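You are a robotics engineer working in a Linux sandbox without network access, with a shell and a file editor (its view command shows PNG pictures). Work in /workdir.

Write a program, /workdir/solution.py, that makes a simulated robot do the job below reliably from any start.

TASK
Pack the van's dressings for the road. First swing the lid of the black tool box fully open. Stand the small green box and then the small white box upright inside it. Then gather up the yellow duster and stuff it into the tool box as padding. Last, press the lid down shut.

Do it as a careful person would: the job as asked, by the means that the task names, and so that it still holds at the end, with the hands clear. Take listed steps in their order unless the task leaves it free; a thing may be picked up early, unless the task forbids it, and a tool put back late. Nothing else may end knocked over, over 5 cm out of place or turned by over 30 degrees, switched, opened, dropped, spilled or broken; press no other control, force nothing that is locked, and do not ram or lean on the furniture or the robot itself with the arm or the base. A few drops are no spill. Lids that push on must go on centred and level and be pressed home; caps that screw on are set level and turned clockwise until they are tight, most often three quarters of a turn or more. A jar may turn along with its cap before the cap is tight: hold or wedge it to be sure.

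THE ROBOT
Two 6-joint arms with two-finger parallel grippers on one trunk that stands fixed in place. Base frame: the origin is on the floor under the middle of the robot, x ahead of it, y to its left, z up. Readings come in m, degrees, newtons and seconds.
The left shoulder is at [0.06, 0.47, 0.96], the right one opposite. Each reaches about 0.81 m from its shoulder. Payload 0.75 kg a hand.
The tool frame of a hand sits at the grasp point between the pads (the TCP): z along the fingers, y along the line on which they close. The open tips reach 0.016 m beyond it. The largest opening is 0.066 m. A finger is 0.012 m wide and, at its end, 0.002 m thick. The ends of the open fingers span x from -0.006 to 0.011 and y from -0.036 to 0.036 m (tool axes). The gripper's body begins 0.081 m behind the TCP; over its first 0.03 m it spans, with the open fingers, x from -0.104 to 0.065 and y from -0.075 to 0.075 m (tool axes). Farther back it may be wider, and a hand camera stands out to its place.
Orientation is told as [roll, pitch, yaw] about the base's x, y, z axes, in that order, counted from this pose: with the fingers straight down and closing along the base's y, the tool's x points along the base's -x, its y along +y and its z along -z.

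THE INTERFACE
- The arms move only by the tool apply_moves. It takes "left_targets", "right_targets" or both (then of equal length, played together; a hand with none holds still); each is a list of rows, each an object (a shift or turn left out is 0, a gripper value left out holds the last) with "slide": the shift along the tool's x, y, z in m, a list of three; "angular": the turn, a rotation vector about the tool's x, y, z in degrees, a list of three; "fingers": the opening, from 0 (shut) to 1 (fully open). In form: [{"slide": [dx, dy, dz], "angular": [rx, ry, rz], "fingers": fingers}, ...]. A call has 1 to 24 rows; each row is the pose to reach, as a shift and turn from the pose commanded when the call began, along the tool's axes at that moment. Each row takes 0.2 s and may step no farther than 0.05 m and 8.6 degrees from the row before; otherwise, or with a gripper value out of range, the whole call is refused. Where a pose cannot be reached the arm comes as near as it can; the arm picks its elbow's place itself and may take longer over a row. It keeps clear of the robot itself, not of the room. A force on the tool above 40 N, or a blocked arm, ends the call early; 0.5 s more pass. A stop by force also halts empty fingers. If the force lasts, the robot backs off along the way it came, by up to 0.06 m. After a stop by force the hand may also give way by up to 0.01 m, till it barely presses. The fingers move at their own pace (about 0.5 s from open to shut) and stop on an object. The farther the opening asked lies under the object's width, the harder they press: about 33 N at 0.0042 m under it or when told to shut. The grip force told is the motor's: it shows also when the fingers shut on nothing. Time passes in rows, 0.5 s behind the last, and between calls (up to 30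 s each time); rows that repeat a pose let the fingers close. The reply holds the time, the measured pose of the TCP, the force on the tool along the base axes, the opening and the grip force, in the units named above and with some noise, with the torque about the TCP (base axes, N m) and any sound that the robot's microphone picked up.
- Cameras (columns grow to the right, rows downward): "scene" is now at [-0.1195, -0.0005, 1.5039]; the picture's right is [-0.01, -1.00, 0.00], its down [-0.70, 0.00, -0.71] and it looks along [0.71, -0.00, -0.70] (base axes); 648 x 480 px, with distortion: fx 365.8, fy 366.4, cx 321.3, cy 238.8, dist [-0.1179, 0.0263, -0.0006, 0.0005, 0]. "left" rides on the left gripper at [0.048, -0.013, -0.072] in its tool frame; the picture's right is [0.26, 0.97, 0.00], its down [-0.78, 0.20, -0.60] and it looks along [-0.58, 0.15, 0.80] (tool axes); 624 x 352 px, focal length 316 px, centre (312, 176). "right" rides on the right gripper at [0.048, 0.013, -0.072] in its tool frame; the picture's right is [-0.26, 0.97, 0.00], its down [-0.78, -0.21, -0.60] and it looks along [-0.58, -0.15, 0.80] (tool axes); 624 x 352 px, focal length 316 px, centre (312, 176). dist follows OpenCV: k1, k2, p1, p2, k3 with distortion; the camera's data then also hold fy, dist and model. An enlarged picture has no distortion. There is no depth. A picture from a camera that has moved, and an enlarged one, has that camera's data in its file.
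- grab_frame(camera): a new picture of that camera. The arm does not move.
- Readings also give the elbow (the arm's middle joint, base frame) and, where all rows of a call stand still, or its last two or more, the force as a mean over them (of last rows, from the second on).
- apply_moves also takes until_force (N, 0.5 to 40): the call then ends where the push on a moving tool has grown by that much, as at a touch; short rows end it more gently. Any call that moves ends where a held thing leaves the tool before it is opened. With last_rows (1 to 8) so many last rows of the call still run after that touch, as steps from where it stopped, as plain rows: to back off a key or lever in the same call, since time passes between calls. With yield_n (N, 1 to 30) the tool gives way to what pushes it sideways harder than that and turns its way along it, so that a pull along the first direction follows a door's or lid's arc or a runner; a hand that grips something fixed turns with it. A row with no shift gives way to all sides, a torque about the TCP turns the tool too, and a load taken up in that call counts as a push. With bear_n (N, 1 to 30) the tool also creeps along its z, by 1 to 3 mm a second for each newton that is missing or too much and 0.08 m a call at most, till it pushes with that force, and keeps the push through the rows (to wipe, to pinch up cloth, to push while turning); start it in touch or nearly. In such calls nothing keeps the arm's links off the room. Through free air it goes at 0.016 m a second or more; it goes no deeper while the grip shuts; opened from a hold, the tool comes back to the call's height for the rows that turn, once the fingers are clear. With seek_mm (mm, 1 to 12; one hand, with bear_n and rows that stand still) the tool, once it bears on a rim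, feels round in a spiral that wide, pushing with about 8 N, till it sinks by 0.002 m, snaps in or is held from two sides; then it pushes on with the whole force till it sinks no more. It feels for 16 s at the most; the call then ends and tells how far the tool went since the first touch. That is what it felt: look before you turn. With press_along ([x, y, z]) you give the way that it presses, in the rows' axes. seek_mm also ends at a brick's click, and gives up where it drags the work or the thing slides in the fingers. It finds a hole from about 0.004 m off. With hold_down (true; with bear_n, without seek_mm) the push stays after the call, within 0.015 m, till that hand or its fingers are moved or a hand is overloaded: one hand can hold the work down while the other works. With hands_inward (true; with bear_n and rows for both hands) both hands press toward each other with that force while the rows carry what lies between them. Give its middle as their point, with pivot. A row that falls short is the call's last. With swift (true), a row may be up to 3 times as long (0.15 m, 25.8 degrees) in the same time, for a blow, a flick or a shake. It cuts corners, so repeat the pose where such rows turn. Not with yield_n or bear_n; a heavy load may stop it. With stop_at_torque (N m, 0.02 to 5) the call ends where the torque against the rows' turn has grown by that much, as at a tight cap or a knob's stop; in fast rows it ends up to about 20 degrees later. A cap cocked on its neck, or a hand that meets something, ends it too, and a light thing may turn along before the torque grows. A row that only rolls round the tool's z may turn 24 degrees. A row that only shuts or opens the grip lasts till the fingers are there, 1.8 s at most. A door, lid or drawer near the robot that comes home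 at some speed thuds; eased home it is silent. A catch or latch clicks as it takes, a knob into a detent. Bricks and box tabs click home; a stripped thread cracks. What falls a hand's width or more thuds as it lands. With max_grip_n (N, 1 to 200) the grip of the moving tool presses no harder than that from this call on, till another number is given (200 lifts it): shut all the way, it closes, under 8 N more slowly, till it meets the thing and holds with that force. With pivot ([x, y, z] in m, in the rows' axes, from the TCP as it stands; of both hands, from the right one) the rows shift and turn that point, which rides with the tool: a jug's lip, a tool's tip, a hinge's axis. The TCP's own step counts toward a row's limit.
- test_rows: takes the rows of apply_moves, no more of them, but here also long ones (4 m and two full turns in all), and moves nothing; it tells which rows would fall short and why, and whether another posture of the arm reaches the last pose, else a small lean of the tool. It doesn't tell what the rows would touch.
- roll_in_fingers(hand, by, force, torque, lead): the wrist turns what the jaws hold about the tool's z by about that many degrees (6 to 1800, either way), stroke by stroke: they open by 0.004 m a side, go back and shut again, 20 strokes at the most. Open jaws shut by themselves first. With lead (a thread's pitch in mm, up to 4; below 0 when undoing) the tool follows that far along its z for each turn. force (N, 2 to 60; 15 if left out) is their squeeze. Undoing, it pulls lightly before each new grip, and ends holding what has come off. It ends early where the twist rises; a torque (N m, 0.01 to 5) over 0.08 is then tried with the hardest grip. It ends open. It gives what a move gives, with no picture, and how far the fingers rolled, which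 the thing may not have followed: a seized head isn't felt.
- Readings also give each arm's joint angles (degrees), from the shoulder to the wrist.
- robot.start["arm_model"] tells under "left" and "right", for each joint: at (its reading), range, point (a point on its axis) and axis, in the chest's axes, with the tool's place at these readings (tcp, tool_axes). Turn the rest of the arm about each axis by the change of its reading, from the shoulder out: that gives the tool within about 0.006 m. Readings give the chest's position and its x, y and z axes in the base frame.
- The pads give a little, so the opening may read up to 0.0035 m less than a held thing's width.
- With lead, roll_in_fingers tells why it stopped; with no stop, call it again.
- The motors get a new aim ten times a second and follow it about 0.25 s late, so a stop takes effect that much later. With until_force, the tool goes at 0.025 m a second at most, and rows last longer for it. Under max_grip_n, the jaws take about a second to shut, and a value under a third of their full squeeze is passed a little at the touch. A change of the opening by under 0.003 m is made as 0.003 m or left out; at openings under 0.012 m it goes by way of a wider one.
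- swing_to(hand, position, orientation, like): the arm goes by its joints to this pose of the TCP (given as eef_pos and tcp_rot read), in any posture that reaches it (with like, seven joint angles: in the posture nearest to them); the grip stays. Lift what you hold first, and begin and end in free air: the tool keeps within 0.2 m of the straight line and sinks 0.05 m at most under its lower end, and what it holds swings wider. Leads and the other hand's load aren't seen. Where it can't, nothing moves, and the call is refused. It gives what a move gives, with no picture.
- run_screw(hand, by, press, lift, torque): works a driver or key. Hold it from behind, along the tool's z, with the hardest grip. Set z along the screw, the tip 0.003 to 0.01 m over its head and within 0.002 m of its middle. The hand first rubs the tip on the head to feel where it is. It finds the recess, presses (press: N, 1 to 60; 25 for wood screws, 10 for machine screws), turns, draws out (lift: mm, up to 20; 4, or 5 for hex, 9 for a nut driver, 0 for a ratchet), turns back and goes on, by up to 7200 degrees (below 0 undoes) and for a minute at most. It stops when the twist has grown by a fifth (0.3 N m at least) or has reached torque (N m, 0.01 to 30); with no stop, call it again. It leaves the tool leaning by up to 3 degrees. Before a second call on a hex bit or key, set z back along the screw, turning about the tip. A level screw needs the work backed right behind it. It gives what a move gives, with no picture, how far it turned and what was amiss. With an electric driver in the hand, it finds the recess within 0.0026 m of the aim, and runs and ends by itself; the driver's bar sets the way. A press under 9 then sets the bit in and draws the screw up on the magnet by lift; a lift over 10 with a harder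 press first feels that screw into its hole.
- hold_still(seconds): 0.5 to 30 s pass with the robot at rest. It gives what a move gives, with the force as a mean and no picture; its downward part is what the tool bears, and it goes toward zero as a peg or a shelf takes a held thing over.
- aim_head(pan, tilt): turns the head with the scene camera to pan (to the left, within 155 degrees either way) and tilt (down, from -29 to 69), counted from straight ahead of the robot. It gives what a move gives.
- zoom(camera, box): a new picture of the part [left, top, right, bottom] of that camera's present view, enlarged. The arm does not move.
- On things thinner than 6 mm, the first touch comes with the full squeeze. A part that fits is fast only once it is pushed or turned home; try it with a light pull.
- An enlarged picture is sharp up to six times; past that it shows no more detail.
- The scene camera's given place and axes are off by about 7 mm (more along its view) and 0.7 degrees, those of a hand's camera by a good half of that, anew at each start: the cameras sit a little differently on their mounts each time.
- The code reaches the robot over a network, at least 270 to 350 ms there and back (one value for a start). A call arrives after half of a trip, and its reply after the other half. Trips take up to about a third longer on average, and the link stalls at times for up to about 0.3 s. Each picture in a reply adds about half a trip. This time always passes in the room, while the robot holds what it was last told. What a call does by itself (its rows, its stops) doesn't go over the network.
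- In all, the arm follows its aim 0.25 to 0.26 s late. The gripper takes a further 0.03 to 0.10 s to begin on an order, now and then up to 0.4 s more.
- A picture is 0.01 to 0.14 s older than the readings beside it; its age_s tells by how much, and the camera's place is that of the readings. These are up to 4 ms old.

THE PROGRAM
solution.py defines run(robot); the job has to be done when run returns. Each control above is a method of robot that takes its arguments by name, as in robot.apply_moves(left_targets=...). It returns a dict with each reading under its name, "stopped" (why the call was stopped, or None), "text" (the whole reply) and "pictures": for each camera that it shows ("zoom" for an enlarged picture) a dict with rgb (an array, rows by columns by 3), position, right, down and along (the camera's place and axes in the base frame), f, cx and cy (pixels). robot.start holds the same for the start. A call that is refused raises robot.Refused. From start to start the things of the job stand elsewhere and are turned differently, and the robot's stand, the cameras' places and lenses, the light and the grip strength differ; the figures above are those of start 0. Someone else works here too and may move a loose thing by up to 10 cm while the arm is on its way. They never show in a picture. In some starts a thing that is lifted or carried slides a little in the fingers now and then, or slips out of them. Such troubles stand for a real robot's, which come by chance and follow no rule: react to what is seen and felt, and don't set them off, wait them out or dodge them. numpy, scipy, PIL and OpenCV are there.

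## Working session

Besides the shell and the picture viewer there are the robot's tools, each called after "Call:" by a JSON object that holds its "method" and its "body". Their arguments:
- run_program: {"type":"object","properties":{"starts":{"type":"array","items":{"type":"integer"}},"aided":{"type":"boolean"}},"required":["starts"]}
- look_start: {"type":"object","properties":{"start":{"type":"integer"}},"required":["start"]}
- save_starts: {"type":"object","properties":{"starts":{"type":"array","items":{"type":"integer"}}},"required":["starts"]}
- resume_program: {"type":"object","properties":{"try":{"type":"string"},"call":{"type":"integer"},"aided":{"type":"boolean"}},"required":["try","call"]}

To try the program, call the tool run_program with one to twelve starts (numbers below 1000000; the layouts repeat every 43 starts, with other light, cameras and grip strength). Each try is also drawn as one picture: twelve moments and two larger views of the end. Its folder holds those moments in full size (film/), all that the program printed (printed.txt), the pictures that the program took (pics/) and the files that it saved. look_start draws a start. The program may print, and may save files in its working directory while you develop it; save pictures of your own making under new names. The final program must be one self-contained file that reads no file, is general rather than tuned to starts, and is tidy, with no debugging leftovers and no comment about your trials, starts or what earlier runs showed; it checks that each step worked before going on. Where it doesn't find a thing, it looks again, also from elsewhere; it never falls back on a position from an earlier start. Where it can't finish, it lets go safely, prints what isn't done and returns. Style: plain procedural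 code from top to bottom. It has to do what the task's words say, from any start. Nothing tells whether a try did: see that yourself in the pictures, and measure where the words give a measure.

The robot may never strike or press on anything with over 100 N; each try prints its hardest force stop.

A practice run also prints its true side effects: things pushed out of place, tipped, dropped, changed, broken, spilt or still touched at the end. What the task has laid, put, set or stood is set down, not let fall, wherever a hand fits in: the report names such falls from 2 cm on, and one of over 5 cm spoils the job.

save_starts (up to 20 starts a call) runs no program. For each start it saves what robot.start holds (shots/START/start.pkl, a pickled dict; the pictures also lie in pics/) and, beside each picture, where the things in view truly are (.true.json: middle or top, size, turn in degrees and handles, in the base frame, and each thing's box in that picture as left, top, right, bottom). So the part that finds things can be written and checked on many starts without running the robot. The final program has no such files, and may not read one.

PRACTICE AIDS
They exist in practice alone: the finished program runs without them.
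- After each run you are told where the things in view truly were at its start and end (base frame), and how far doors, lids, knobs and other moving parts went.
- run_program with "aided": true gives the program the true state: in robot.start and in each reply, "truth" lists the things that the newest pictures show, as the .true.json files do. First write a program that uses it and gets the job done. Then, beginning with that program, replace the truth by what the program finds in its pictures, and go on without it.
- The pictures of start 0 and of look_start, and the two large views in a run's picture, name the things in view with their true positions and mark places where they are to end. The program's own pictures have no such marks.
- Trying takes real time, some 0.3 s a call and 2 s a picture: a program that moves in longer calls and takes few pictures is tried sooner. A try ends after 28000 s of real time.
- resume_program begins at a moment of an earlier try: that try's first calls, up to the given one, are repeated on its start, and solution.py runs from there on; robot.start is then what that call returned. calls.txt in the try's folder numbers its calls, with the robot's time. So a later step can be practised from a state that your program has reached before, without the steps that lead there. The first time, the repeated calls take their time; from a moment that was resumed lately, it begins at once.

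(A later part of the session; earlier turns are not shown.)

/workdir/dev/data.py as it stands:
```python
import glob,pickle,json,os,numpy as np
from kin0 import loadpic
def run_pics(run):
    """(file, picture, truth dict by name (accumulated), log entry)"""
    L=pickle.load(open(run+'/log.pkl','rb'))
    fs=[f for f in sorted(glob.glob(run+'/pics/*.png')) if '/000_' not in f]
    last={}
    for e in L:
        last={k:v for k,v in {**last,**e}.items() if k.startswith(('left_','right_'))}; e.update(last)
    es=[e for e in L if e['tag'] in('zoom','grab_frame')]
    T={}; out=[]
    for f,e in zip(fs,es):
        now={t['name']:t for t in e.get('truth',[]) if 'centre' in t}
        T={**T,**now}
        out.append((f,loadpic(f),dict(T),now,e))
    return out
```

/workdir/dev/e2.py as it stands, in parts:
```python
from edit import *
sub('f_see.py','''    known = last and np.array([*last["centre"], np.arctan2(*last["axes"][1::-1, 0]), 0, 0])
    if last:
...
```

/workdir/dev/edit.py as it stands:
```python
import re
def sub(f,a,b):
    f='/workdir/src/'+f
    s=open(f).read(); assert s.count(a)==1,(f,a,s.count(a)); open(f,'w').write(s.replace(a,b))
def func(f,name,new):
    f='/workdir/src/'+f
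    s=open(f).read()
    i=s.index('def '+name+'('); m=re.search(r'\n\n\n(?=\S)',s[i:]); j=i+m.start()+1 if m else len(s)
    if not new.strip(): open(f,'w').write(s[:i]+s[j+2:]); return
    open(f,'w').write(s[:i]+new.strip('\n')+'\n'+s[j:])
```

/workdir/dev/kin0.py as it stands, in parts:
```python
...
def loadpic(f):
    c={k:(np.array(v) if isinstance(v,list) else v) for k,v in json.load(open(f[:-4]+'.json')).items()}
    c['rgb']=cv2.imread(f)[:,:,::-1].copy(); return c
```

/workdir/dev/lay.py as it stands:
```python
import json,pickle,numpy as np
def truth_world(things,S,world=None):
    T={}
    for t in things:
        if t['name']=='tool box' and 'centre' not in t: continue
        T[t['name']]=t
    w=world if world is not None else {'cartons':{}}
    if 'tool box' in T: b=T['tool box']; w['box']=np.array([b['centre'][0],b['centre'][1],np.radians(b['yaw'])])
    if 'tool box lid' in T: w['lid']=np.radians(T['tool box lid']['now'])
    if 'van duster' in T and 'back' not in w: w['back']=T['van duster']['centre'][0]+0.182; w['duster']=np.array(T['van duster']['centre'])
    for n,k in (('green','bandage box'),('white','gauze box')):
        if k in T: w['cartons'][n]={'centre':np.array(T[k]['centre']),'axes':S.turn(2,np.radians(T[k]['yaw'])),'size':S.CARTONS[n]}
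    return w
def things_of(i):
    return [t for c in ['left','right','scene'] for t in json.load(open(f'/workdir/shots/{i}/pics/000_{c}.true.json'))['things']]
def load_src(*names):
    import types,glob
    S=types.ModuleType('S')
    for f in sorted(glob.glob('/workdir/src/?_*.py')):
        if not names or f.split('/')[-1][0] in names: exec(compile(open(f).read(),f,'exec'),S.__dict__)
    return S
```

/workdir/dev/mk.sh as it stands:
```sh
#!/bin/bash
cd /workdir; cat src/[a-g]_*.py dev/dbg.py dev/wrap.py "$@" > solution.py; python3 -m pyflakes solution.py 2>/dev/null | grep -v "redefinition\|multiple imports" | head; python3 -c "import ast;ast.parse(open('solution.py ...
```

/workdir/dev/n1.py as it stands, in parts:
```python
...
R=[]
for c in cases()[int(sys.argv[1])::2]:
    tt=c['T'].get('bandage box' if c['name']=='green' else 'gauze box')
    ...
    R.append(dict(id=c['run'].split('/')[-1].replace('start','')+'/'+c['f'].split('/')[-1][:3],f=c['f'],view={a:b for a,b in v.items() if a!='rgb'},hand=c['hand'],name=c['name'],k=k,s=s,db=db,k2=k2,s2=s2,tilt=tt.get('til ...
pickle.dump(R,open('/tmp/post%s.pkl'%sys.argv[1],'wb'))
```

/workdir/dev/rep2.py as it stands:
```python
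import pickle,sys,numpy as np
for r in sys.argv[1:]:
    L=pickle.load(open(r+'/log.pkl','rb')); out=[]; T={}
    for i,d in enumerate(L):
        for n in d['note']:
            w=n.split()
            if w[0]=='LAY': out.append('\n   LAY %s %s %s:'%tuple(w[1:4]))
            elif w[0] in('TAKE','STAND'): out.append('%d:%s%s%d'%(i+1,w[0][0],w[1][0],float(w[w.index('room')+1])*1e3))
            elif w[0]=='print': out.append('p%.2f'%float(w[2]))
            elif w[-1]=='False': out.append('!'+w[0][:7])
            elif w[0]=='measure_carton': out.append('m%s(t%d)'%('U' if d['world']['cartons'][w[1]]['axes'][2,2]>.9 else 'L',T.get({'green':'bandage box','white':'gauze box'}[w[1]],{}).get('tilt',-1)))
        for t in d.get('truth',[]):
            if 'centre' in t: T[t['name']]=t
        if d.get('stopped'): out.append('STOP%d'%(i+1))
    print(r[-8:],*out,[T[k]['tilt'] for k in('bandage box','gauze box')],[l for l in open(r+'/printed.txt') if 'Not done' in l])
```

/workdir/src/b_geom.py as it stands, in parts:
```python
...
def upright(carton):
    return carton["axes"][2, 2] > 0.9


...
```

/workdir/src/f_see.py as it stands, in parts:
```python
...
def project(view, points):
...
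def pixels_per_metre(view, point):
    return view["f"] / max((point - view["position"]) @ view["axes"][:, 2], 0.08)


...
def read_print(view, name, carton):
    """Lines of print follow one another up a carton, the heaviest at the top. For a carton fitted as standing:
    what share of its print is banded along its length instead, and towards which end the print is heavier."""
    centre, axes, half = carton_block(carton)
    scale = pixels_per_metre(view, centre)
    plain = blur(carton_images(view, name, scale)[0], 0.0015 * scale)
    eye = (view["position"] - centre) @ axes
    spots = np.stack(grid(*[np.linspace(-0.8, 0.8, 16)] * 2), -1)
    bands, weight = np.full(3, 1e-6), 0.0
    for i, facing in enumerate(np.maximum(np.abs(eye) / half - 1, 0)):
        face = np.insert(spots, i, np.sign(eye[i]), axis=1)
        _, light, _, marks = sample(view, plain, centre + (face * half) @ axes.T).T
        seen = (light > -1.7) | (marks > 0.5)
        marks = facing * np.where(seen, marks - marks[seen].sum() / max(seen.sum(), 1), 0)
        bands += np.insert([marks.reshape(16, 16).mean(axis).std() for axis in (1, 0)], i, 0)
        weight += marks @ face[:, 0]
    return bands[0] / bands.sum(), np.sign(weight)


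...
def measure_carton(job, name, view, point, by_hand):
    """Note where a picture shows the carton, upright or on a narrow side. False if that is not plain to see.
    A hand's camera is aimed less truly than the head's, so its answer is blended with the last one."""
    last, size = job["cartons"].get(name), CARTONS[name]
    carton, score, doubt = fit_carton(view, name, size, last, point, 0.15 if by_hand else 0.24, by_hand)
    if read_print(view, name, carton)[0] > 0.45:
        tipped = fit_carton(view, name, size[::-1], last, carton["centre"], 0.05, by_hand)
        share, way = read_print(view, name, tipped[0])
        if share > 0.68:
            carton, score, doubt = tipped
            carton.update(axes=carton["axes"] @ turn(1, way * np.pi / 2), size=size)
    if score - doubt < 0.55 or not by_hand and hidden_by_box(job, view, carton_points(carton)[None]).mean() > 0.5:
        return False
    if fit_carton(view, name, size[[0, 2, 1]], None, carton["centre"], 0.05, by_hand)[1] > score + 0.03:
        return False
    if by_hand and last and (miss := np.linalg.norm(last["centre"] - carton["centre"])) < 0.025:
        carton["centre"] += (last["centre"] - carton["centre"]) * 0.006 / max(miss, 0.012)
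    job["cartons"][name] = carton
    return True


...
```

View /tmp/s.jpg

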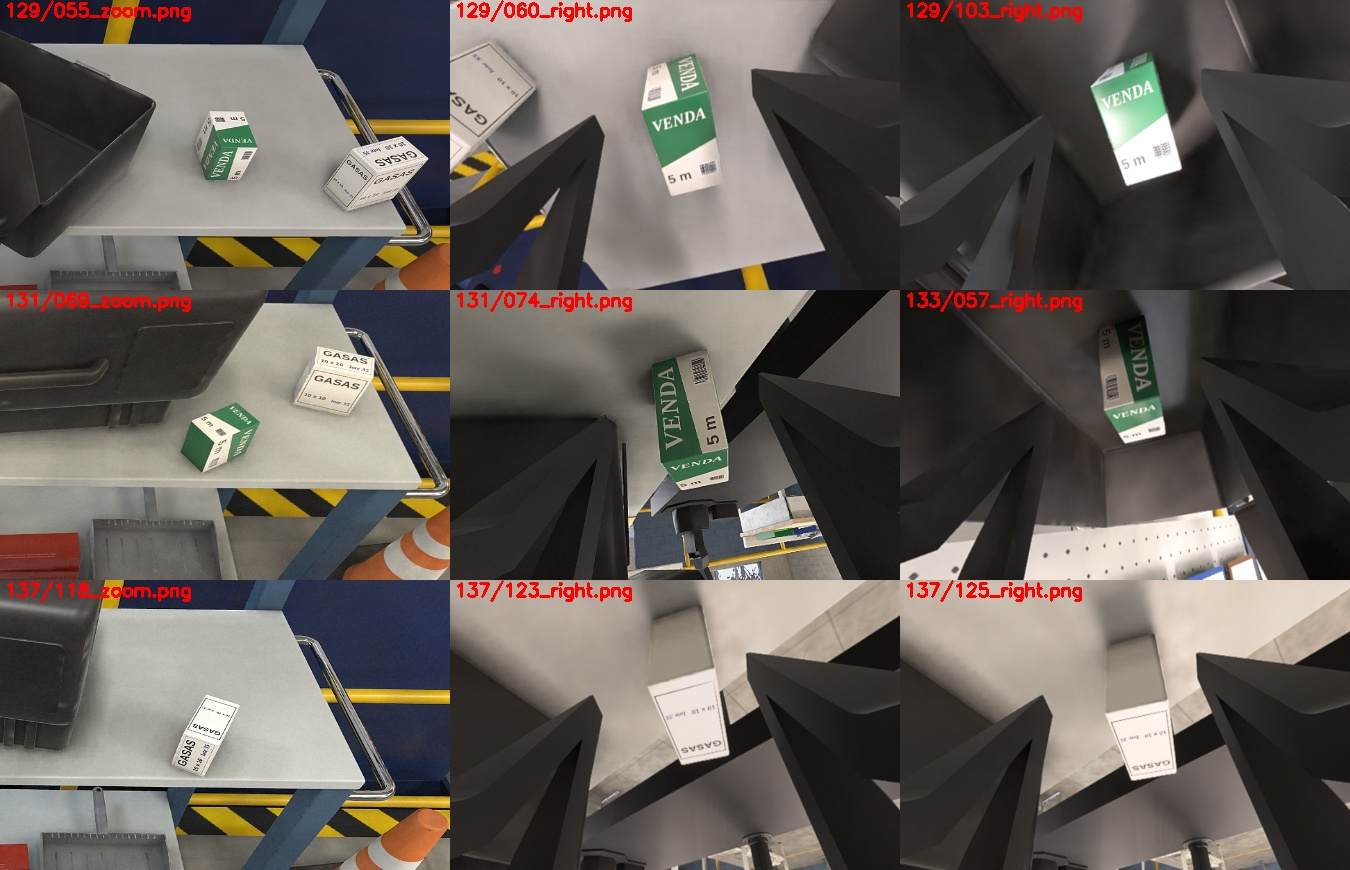

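```bash
cd /workdir/dev && cat > e4.py <<'E'
from edit import *
sub('f_see.py','bands, weight = np.full(3, 1e-6), 0.0','bands, weight = np.full(2, 1e-6), 0.0')
sub('f_see.py','bands += np.insert([marks.reshape(16, 16).mean(axis).std() for axis in (1, 0)], i, 0)','bands += [marks.reshape(16, 16).mean(axis).std() for axis in (1, 0)]')
sub('f_see.py','''    """Lines of print follow one another up a carton, the heaviest at the top. For a carton fitted as standing:
    what share of its print is banded along its length instead, and towards which end the print is heavier."""''','''    """On an upright carton the lines of print run level, and lengthwise on its top; the heaviest are uppermost.
    For a carton fitted as upright: what share of its print runs the other way, and at which end it is heavier."""''')
E
python3 e4.py; sed -e 's#for c in cases()\[int(sys.argv\[1\])::2\]:#for c in [c for c in cases() if "/025_" in c["run"] and c["T"].get("bandage box" if c["name"]=="green" else "gauze box",{}).get("tilt",0)>60][int(sys.argv[1])::2]:#; s#/tmp/post%s#/tmp/postl%s#' n1.py > n6.py; export OMP_NUM_THREADS=1 OPENBLAS_NUM_THREADS=1; (python3 n6.py 0 & python3 n6.py 1; wait); cat > n4.py <<'E'
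import pickle,numpy as np,cv2
from lay import *
from data import loadpic
S=load_src(); R=sum((pickle.load(open('/tmp/%s.pkl'%f,'rb')) for f in('post','postl0','postl1')),[])
O=[];ims=[]
for r in R:
    v={**r['view'],'rgb':loadpic(r['f'])['rgb']}
    a,b=S.read_print(v,r['name'],r['k']),S.read_print(v,r['name'],r['k2'])
    O.append((r,a[0],b[0]))
    if r['tilt']>60:
        c=r['k2']['centre']+[0,0,.033]; u,w=S.project(v,np.array([c,c+b[1]*.04*r['k2']['axes'][:,0]])); im=cv2.imread(r['f'])
        cv2.arrowedLine(im,(int(u[0]),int(w[0])),(int(u[1]),int(w[1])),(0,0,255),2); h=int(.06*S.pixels_per_metre(v,c))
        ims.append(cv2.resize(cv2.getRectSubPix(im,(2*h,2*h),(float(u[0]),float(w[0]))),(120,120)))
for n in('green','white'):
    U=[o for o in O if o[0]['name']==n and o[0]['tilt']<10]; Y=[o for o in O if o[0]['name']==n and o[0]['tilt']>60]
    print(n,'upright',len(U),'first>.4:',sum(o[1]>.4 for o in U),*['%s:%.2f/%.2f(%.2f)'%(o[0]['id'],o[1],o[2],o[0]['s2']) for o in sorted(U,key=lambda o:-min(o[1]+.2,o[2]))[:5]])
    print(n,'lying',len(Y),*['%s:%.2f/%.2f(%.2f)'%(o[0]['id'],o[1],o[2],o[0]['s2']) for o in sorted(Y,key=lambda o:min(o[1]+.2,o[2]))[:7]])
ims+=[ims[0]*0]*(-len(ims)%11)
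cv2.imwrite('/tmp/s.jpg',np.vstack([np.hstack(ims[i:i+11]) for i in range(0,len(ims),11)]))
E
python3 n4.py
```

```text
green upright 268 first>.4: 12 021_92/008:0.70/0.70(0.61) 014_49/008:0.70/0.70(0.58) 019_49/008:0.69/0.70(0.57) 021_92/036:0.65/0.65(0.72) 020_86/062:0.55/0.54(0.69)
green lying 35 025_129/103:0.69/0.69(0.89) 025_131/097:0.78/0.72(0.90) 025_131/090:0.79/0.78(0.92) 025_133/098:0.78/0.78(0.87) 025_133/081:0.79/0.79(0.92) 025_133/091:0.78/0.79(0.91) 025_133/057:0.80/0.79(0.92)
white upright 251 first>.4: 0 023_138/025:0.38/0.58(0.63) 021_92/126:0.36/0.45(0.76) 023_138/009:0.21/0.48(0.65) 023_144/114:0.24/0.41(0.88) 023_141/097:0.25/0.41(0.89)
white lying 28 025_137/147:0.44/0.52(0.65) 025_137/154:0.47/0.57(0.64) 025_137/144:0.46/0.59(0.63) 025_137/133:0.48/0.60(0.64) 025_137/123:0.48/0.60(0.64) 025_137/136:0.46/0.73(0.66) 025_137/125:0.47/0.72(0.66)
```

View /tmp/s.jpg

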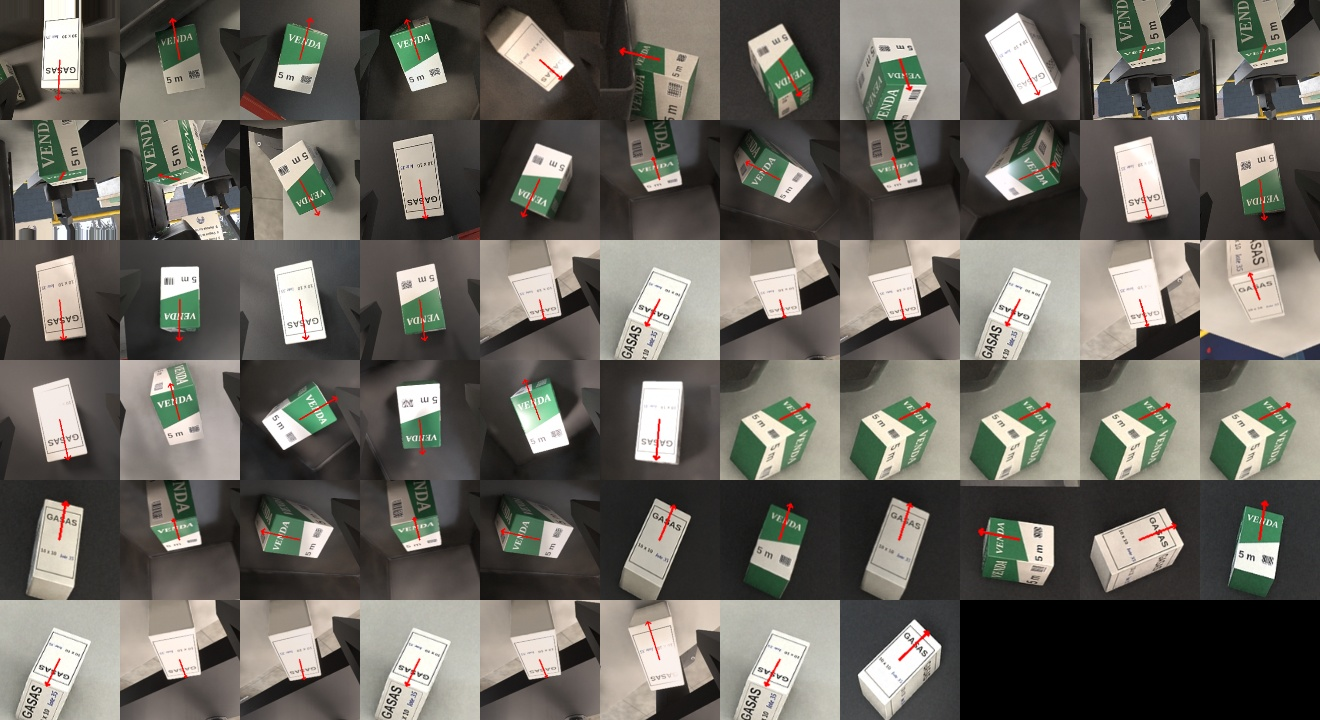

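```bash
cd /workdir/dev && cat > e5.py <<'E'
from edit import *
sub('f_see.py','[0] > 0.45:','[0] > 0.42:')
sub('f_see.py','if share > 0.68:','if share > (0.5 if last and not upright(last) else 0.67):')
E
python3 e5.py; ./mk.sh dev/exp5.py
```

```text
(no output)
```

Call:
{"method": "run_program", "body": {"starts": [129,133,137,140], "aided": true}}

```text
start 129: the program ran to its end; ended at 364 s after 137 calls; force stops 0; side effects: none; picture: runs/026_start129/film.png
truly, at the start (base frame, m): tool box lid middle [0.363, 0.076, 1.12], turned to 68.0 degrees (shut 0.0, open 105.0); bandage box middle [0.404, -0.296, 0.912], turned -122.0 degrees; gauze box middle [0.35, -0.454, 0.92], turned 109.0 degrees; van duster middle [0.473, 0.35, 0.881], its own corners [[0.284, 0.446, 0.882], [0.296, 0.244, 0.881], [0.654, 0.26, 0.881], [0.643, 0.462, 0.881]], 100% lying open; tool box middle [0.443, 0.008, 0.941], turned 50.0 degrees; torch middle [0.42, 0.55, 0.902], turned -70.0 degrees; gate key middle [0.641, -0.405, 1.25], turned -90.0 degrees; loading list board middle [0.641, 0.4, 1.242], turned -90.0 degrees; kiosk key middle [0.641, -0.33, 1.25], turned -90.0 degrees; daily check board middle [0.641, 0.6, 1.242], turned -90.0 degrees; ramp key middle [0.641, -0.255, 1.25], turned -90.0 degrees; cleaning list board middle [0.641, 0.2, 1.242], turned -90.0 degrees
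truly, at the end (base frame, m): tool box lid middle [0.31, 0.121, 1.097], turned to 105.0 degrees (shut 0.0, open 105.0); bandage box middle [0.379, -0.073, 0.916], turned -163.0 degrees; gauze box middle [0.478, -0.023, 0.924], turned -177.0 degrees; van duster middle [0.473, 0.35, 0.881], its own corners [[0.284, 0.446, 0.882], [0.296, 0.244, 0.881], [0.654, 0.26, 0.881], [0.643, 0.462, 0.881]], 100% lying open; tool box middle [0.443, 0.008, 0.941], turned 50.0 degrees; torch middle [0.42, 0.55, 0.902], turned -70.0 degrees; gate key middle [0.641, -0.405, 1.25], turned -90.0 degrees; loading list board middle [0.641, 0.4, 1.242], turned -90.0 degrees; kiosk key middle [0.641, -0.33, 1.25], turned -90.0 degrees; daily check board middle [0.641, 0.6, 1.242], turned -90.0 degrees; ramp key middle [0.641, -0.255, 1.25], turned -90.0 degrees; cleaning list board middle [0.641, 0.2, 1.242], turned -90.0 degrees
truly, parts that move: tool box lid turns from 0 (shut) to 105 (open) degrees: 68 at the start, 68 to 105 on the way, 105 at the end

start 133: the program ran to its end; ended at 284 s after 107 calls; force stops 0; side effects: none; picture: runs/026_start133/film.png
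truly, at the start (base frame, m): tool box lid middle [0.352, 0.108, 1.12], turned to 68.0 degrees (shut 0.0, open 105.0); bandage box middle [0.33, -0.278, 0.912], turned -96.0 degrees; gauze box middle [0.39, -0.357, 0.92], turned -174.0 degrees; van duster middle [0.473, 0.4, 0.881], its own corners [[0.284, 0.496, 0.882], [0.296, 0.294, 0.881], [0.654, 0.31, 0.881], [0.643, 0.512, 0.881]], 100% lying open; tool box middle [0.439, 0.048, 0.941], turned 55.0 degrees; torch middle [0.42, 0.6, 0.902], turned -70.0 degrees; loading list board middle [0.641, 0.45, 1.242], turned -90.0 degrees; gate key middle [0.641, -0.355, 1.25], turned -90.0 degrees; kiosk key middle [0.641, -0.28, 1.25], turned -90.0 degrees; daily check board middle [0.641, 0.65, 1.242], turned -90.0 degrees; cleaning list board middle [0.641, 0.25, 1.242], turned -90.0 degrees; ramp key middle [0.641, -0.205, 1.25], turned -90.0 degrees
truly, at the end (base frame, m): tool box lid middle [0.296, 0.147, 1.097], turned to 105.0 degrees (shut 0.0, open 105.0); van duster middle [0.473, 0.4, 0.881], its own corners [[0.284, 0.496, 0.882], [0.296, 0.294, 0.881], [0.654, 0.31, 0.881], [0.643, 0.512, 0.881]], 100% lying open; tool box middle [0.439, 0.048, 0.941], turned 55.0 degrees; torch middle [0.42, 0.6, 0.902], turned -70.0 degrees; loading list board middle [0.641, 0.45, 1.242], turned -90.0 degrees; gate key middle [0.641, -0.355, 1.25], turned -90.0 degrees; daily check board middle [0.641, 0.65, 1.242], turned -90.0 degrees; kiosk key middle [0.641, -0.28, 1.25], turned -90.0 degrees; cleaning list board middle [0.641, 0.25, 1.242], turned -90.0 degrees; ramp key middle [0.641, -0.205, 1.25], turned -90.0 degrees
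truly, parts that move: tool box lid turns from 0 (shut) to 105 (open) degrees: 68 at the start, 68 to 105 on the way, 105 at the end

start 137: the program ran to its end; ended at 349 s after 134 calls; force stops 0; side effects: none; picture: runs/026_start137/film.png
truly, at the start (base frame, m): tool box lid middle [0.418, 0.092, 1.12], turned to 68.0 degrees (shut 0.0, open 105.0); bandage box middle [0.494, -0.302, 0.912], turned 175.0 degrees; gauze box middle [0.402, -0.267, 0.92], turned -50.0 degrees; van duster middle [0.523, 0.4, 0.881], its own corners [[0.334, 0.496, 0.882], [0.346, 0.294, 0.881], [0.704, 0.31, 0.881], [0.693, 0.512, 0.881]], 100% lying open; tool box middle [0.521, 0.071, 0.941], turned 78.0 degrees; torch middle [0.47, 0.6, 0.902], turned -70.0 degrees; loading list board middle [0.691, 0.45, 1.242], turned -90.0 degrees; gate key middle [0.691, -0.355, 1.25], turned -90.0 degrees; kiosk key middle [0.691, -0.28, 1.25], turned -90.0 degrees; daily check board middle [0.691, 0.65, 1.242], turned -90.0 degrees
truly, at the end (base frame, m): tool box lid middle [0.35, 0.106, 1.097], turned to 105.0 degrees (shut 0.0, open 105.0); bandage box middle [0.528, 0.004, 0.916], turned -133.0 degrees; gauze box middle [0.527, 0.121, 0.924], turned 79.0 degrees; van duster middle [0.523, 0.4, 0.881], its own corners [[0.334, 0.496, 0.882], [0.346, 0.294, 0.881], [0.704, 0.31, 0.881], [0.693, 0.512, 0.881]], 100% lying open; tool box middle [0.521, 0.071, 0.941], turned 78.0 degrees; torch middle [0.47, 0.6, 0.902], turned -70.0 degrees; loading list board middle [0.691, 0.45, 1.242], turned -90.0 degrees; gate key middle [0.691, -0.355, 1.25], turned -90.0 degrees; daily check board middle [0.691, 0.65, 1.242], turned -90.0 degrees;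 kiosk key middle [0.691, -0.28, 1.25], turned -90.0 degrees
truly, parts that move: tool box lid turns from 0 (shut) to 105 (open) degrees: 68 at the start, 68 to 105 on the way, 105 at the end

start 140: the program ran to its end; ended at 366 s after 132 calls; force stops 0; side effects: none; picture: runs/026_start140/film.png
truly, at the start (base frame, m): tool box lid middle [0.492, 0.059, 1.12], turned to 68.0 degrees (shut 0.0, open 105.0); bandage box middle [0.352, -0.186, 0.912], turned 8.0 degrees; tool box top [0.387, 0.065, 0.884], turned -93.0 degrees; gauze box middle [0.261, -0.35, 0.92], turned -15.0 degrees; van duster middle [0.373, 0.4, 0.881], its own corners [[0.184, 0.496, 0.882], [0.196, 0.294, 0.881], [0.554, 0.31, 0.881], [0.543, 0.512, 0.881]], 100% lying open; tool box middle [0.387, 0.065, 0.941], turned -93.0 degrees; loading list board middle [0.541, 0.45, 1.242], turned -90.0 degrees; gate key middle [0.541, -0.355, 1.25], turned -90.0 degrees; torch middle [0.32, 0.6, 0.902], turned -70.0 degrees; daily check board middle [0.541, 0.65, 1.242], turned -90.0 degrees; kiosk key middle [0.541, -0.28, 1.25], turned -90.0 degrees; cleaning list board middle [0.541, 0.25, 1.242], turned -90.0 degrees; ramp key middle [0.541, -0.205, 1.25], turned -90.0 degrees
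truly, at the end (base frame, m): tool box lid middle [0.528, 0.065, 1.098], turned to 103.8 degrees (shut 0.0, open 105.0); bandage box middle [0.374, -0.054, 0.916], turned -30.0 degrees; tool box top [0.355, 0.067, 0.884], turned -91.0 degrees; gauze box middle [0.356, 0.043, 0.924], turned 90.0 degrees; van duster middle [0.373, 0.4, 0.881], its own corners [[0.184, 0.496, 0.882], [0.196, 0.294, 0.881], [0.554, 0.31, 0.881], [0.543, 0.512, 0.881]], 100% lying open; tool box middle [0.355, 0.067, 0.941], turned -91.0 degrees; loading list board middle [0.541, 0.45, 1.242], turned -90.0 degrees; gate key middle [0.541, -0.355, 1.25], turned -90.0 degrees; torch middle [0.32, 0.6, 0.902], turned -70.0 degrees; daily check board middle [0.541, 0.65, 1.242], turned -90.0 degrees; kiosk key middle [0.541, -0.28, 1.25], turned -90.0 degrees; cleaning list board middle [0.565, 0.25, 1.242], turned -90.0 degrees; ramp key middle [0.541, -0.205, 1.25], turned -90.0 degrees
truly, parts that move: tool box lid turns from 0 (shut) to 105 (open) degrees: 68 at the start, 68 to 103.8 on the way, 103.8 at the end
```

```bash
cd /workdir/dev && python3 rep2.py ../runs/026_* | sed 's/ p0\.[0-9]*//g'; ./mk.sh
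```

```text
start129 mU(t0) mU(t0) mU(t0) mU(t0) 
   LAY green box 0.008: 21:Tg20 mU(t0) 31:Sg8 !measure mL(t90) 47:Tg7 mL(t90) 55:Sg11 mU(t0) 67:Tg27 mU(t0) 77:Sg19 !measure mU(t0) 
   LAY white deck 0.029: 92:Tw49 mU(t0) 102:Sw29 mL(t90) 114:Tw20 mL(t90) 123:Sw19 !measure mU(t0) [0, 0] []
start133 mU(t0) mU(t0) mU(t0) mU(t0) 
   LAY green table 0.017: 20:Tg18 mU(t0) 29:Sg17 mL(t90) 41:Tg22 mL(t90) 51:Sg20 !measure mU(t0) 
   LAY white box -0.003: 
   LAY white deck 0.022: 65:Tw49 mU(t0) 73:Sw22 mL(t90) 85:Tw20 mL(t90) 93:Sw16 !measure mU(t0) [0, 0] []
start137 mU(t0) mU(t0) mU(t0) mU(t0) 
   LAY green table 0.029: 21:Tg16 mU(t0) 32:Sg29 mU(t90) 44:Tg19 mL(t90) !line_up !take_ca mL(t90) 52:Tg20 mL(t90) 61:Sg17 !measure mU(t0) 
   LAY white deck 0.02: 75:Tw49 !measure !line_up !take_ca mU(t0) 
   LAY white deck 0.018: 84:Tw51 mU(t0) 92:Sw18 mL(t90) 105:Tw17 mL(t90) 115:Sw9 !measure mU(t0) [0, 0] []
start140 mU(t0) mU(t0) mU(t0) mU(t0) 
   LAY green table 0.035: 29:Tg16 mU(t0) !reach !take_ca mU(t0) 
   LAY green table 0.029: 42:Tg27 mU(t0) 51:Sg29 mL(t90) 61:Tg20 mL(t90) 70:Sg19 !measure mU(t0) 
   LAY white table 0.022: 86:Tw40 mU(t0) 96:Sw22 mL(t90) 108:Tw22 mL(t90) 117:Sw21 !measure mU(t0) [0, 0] []
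```

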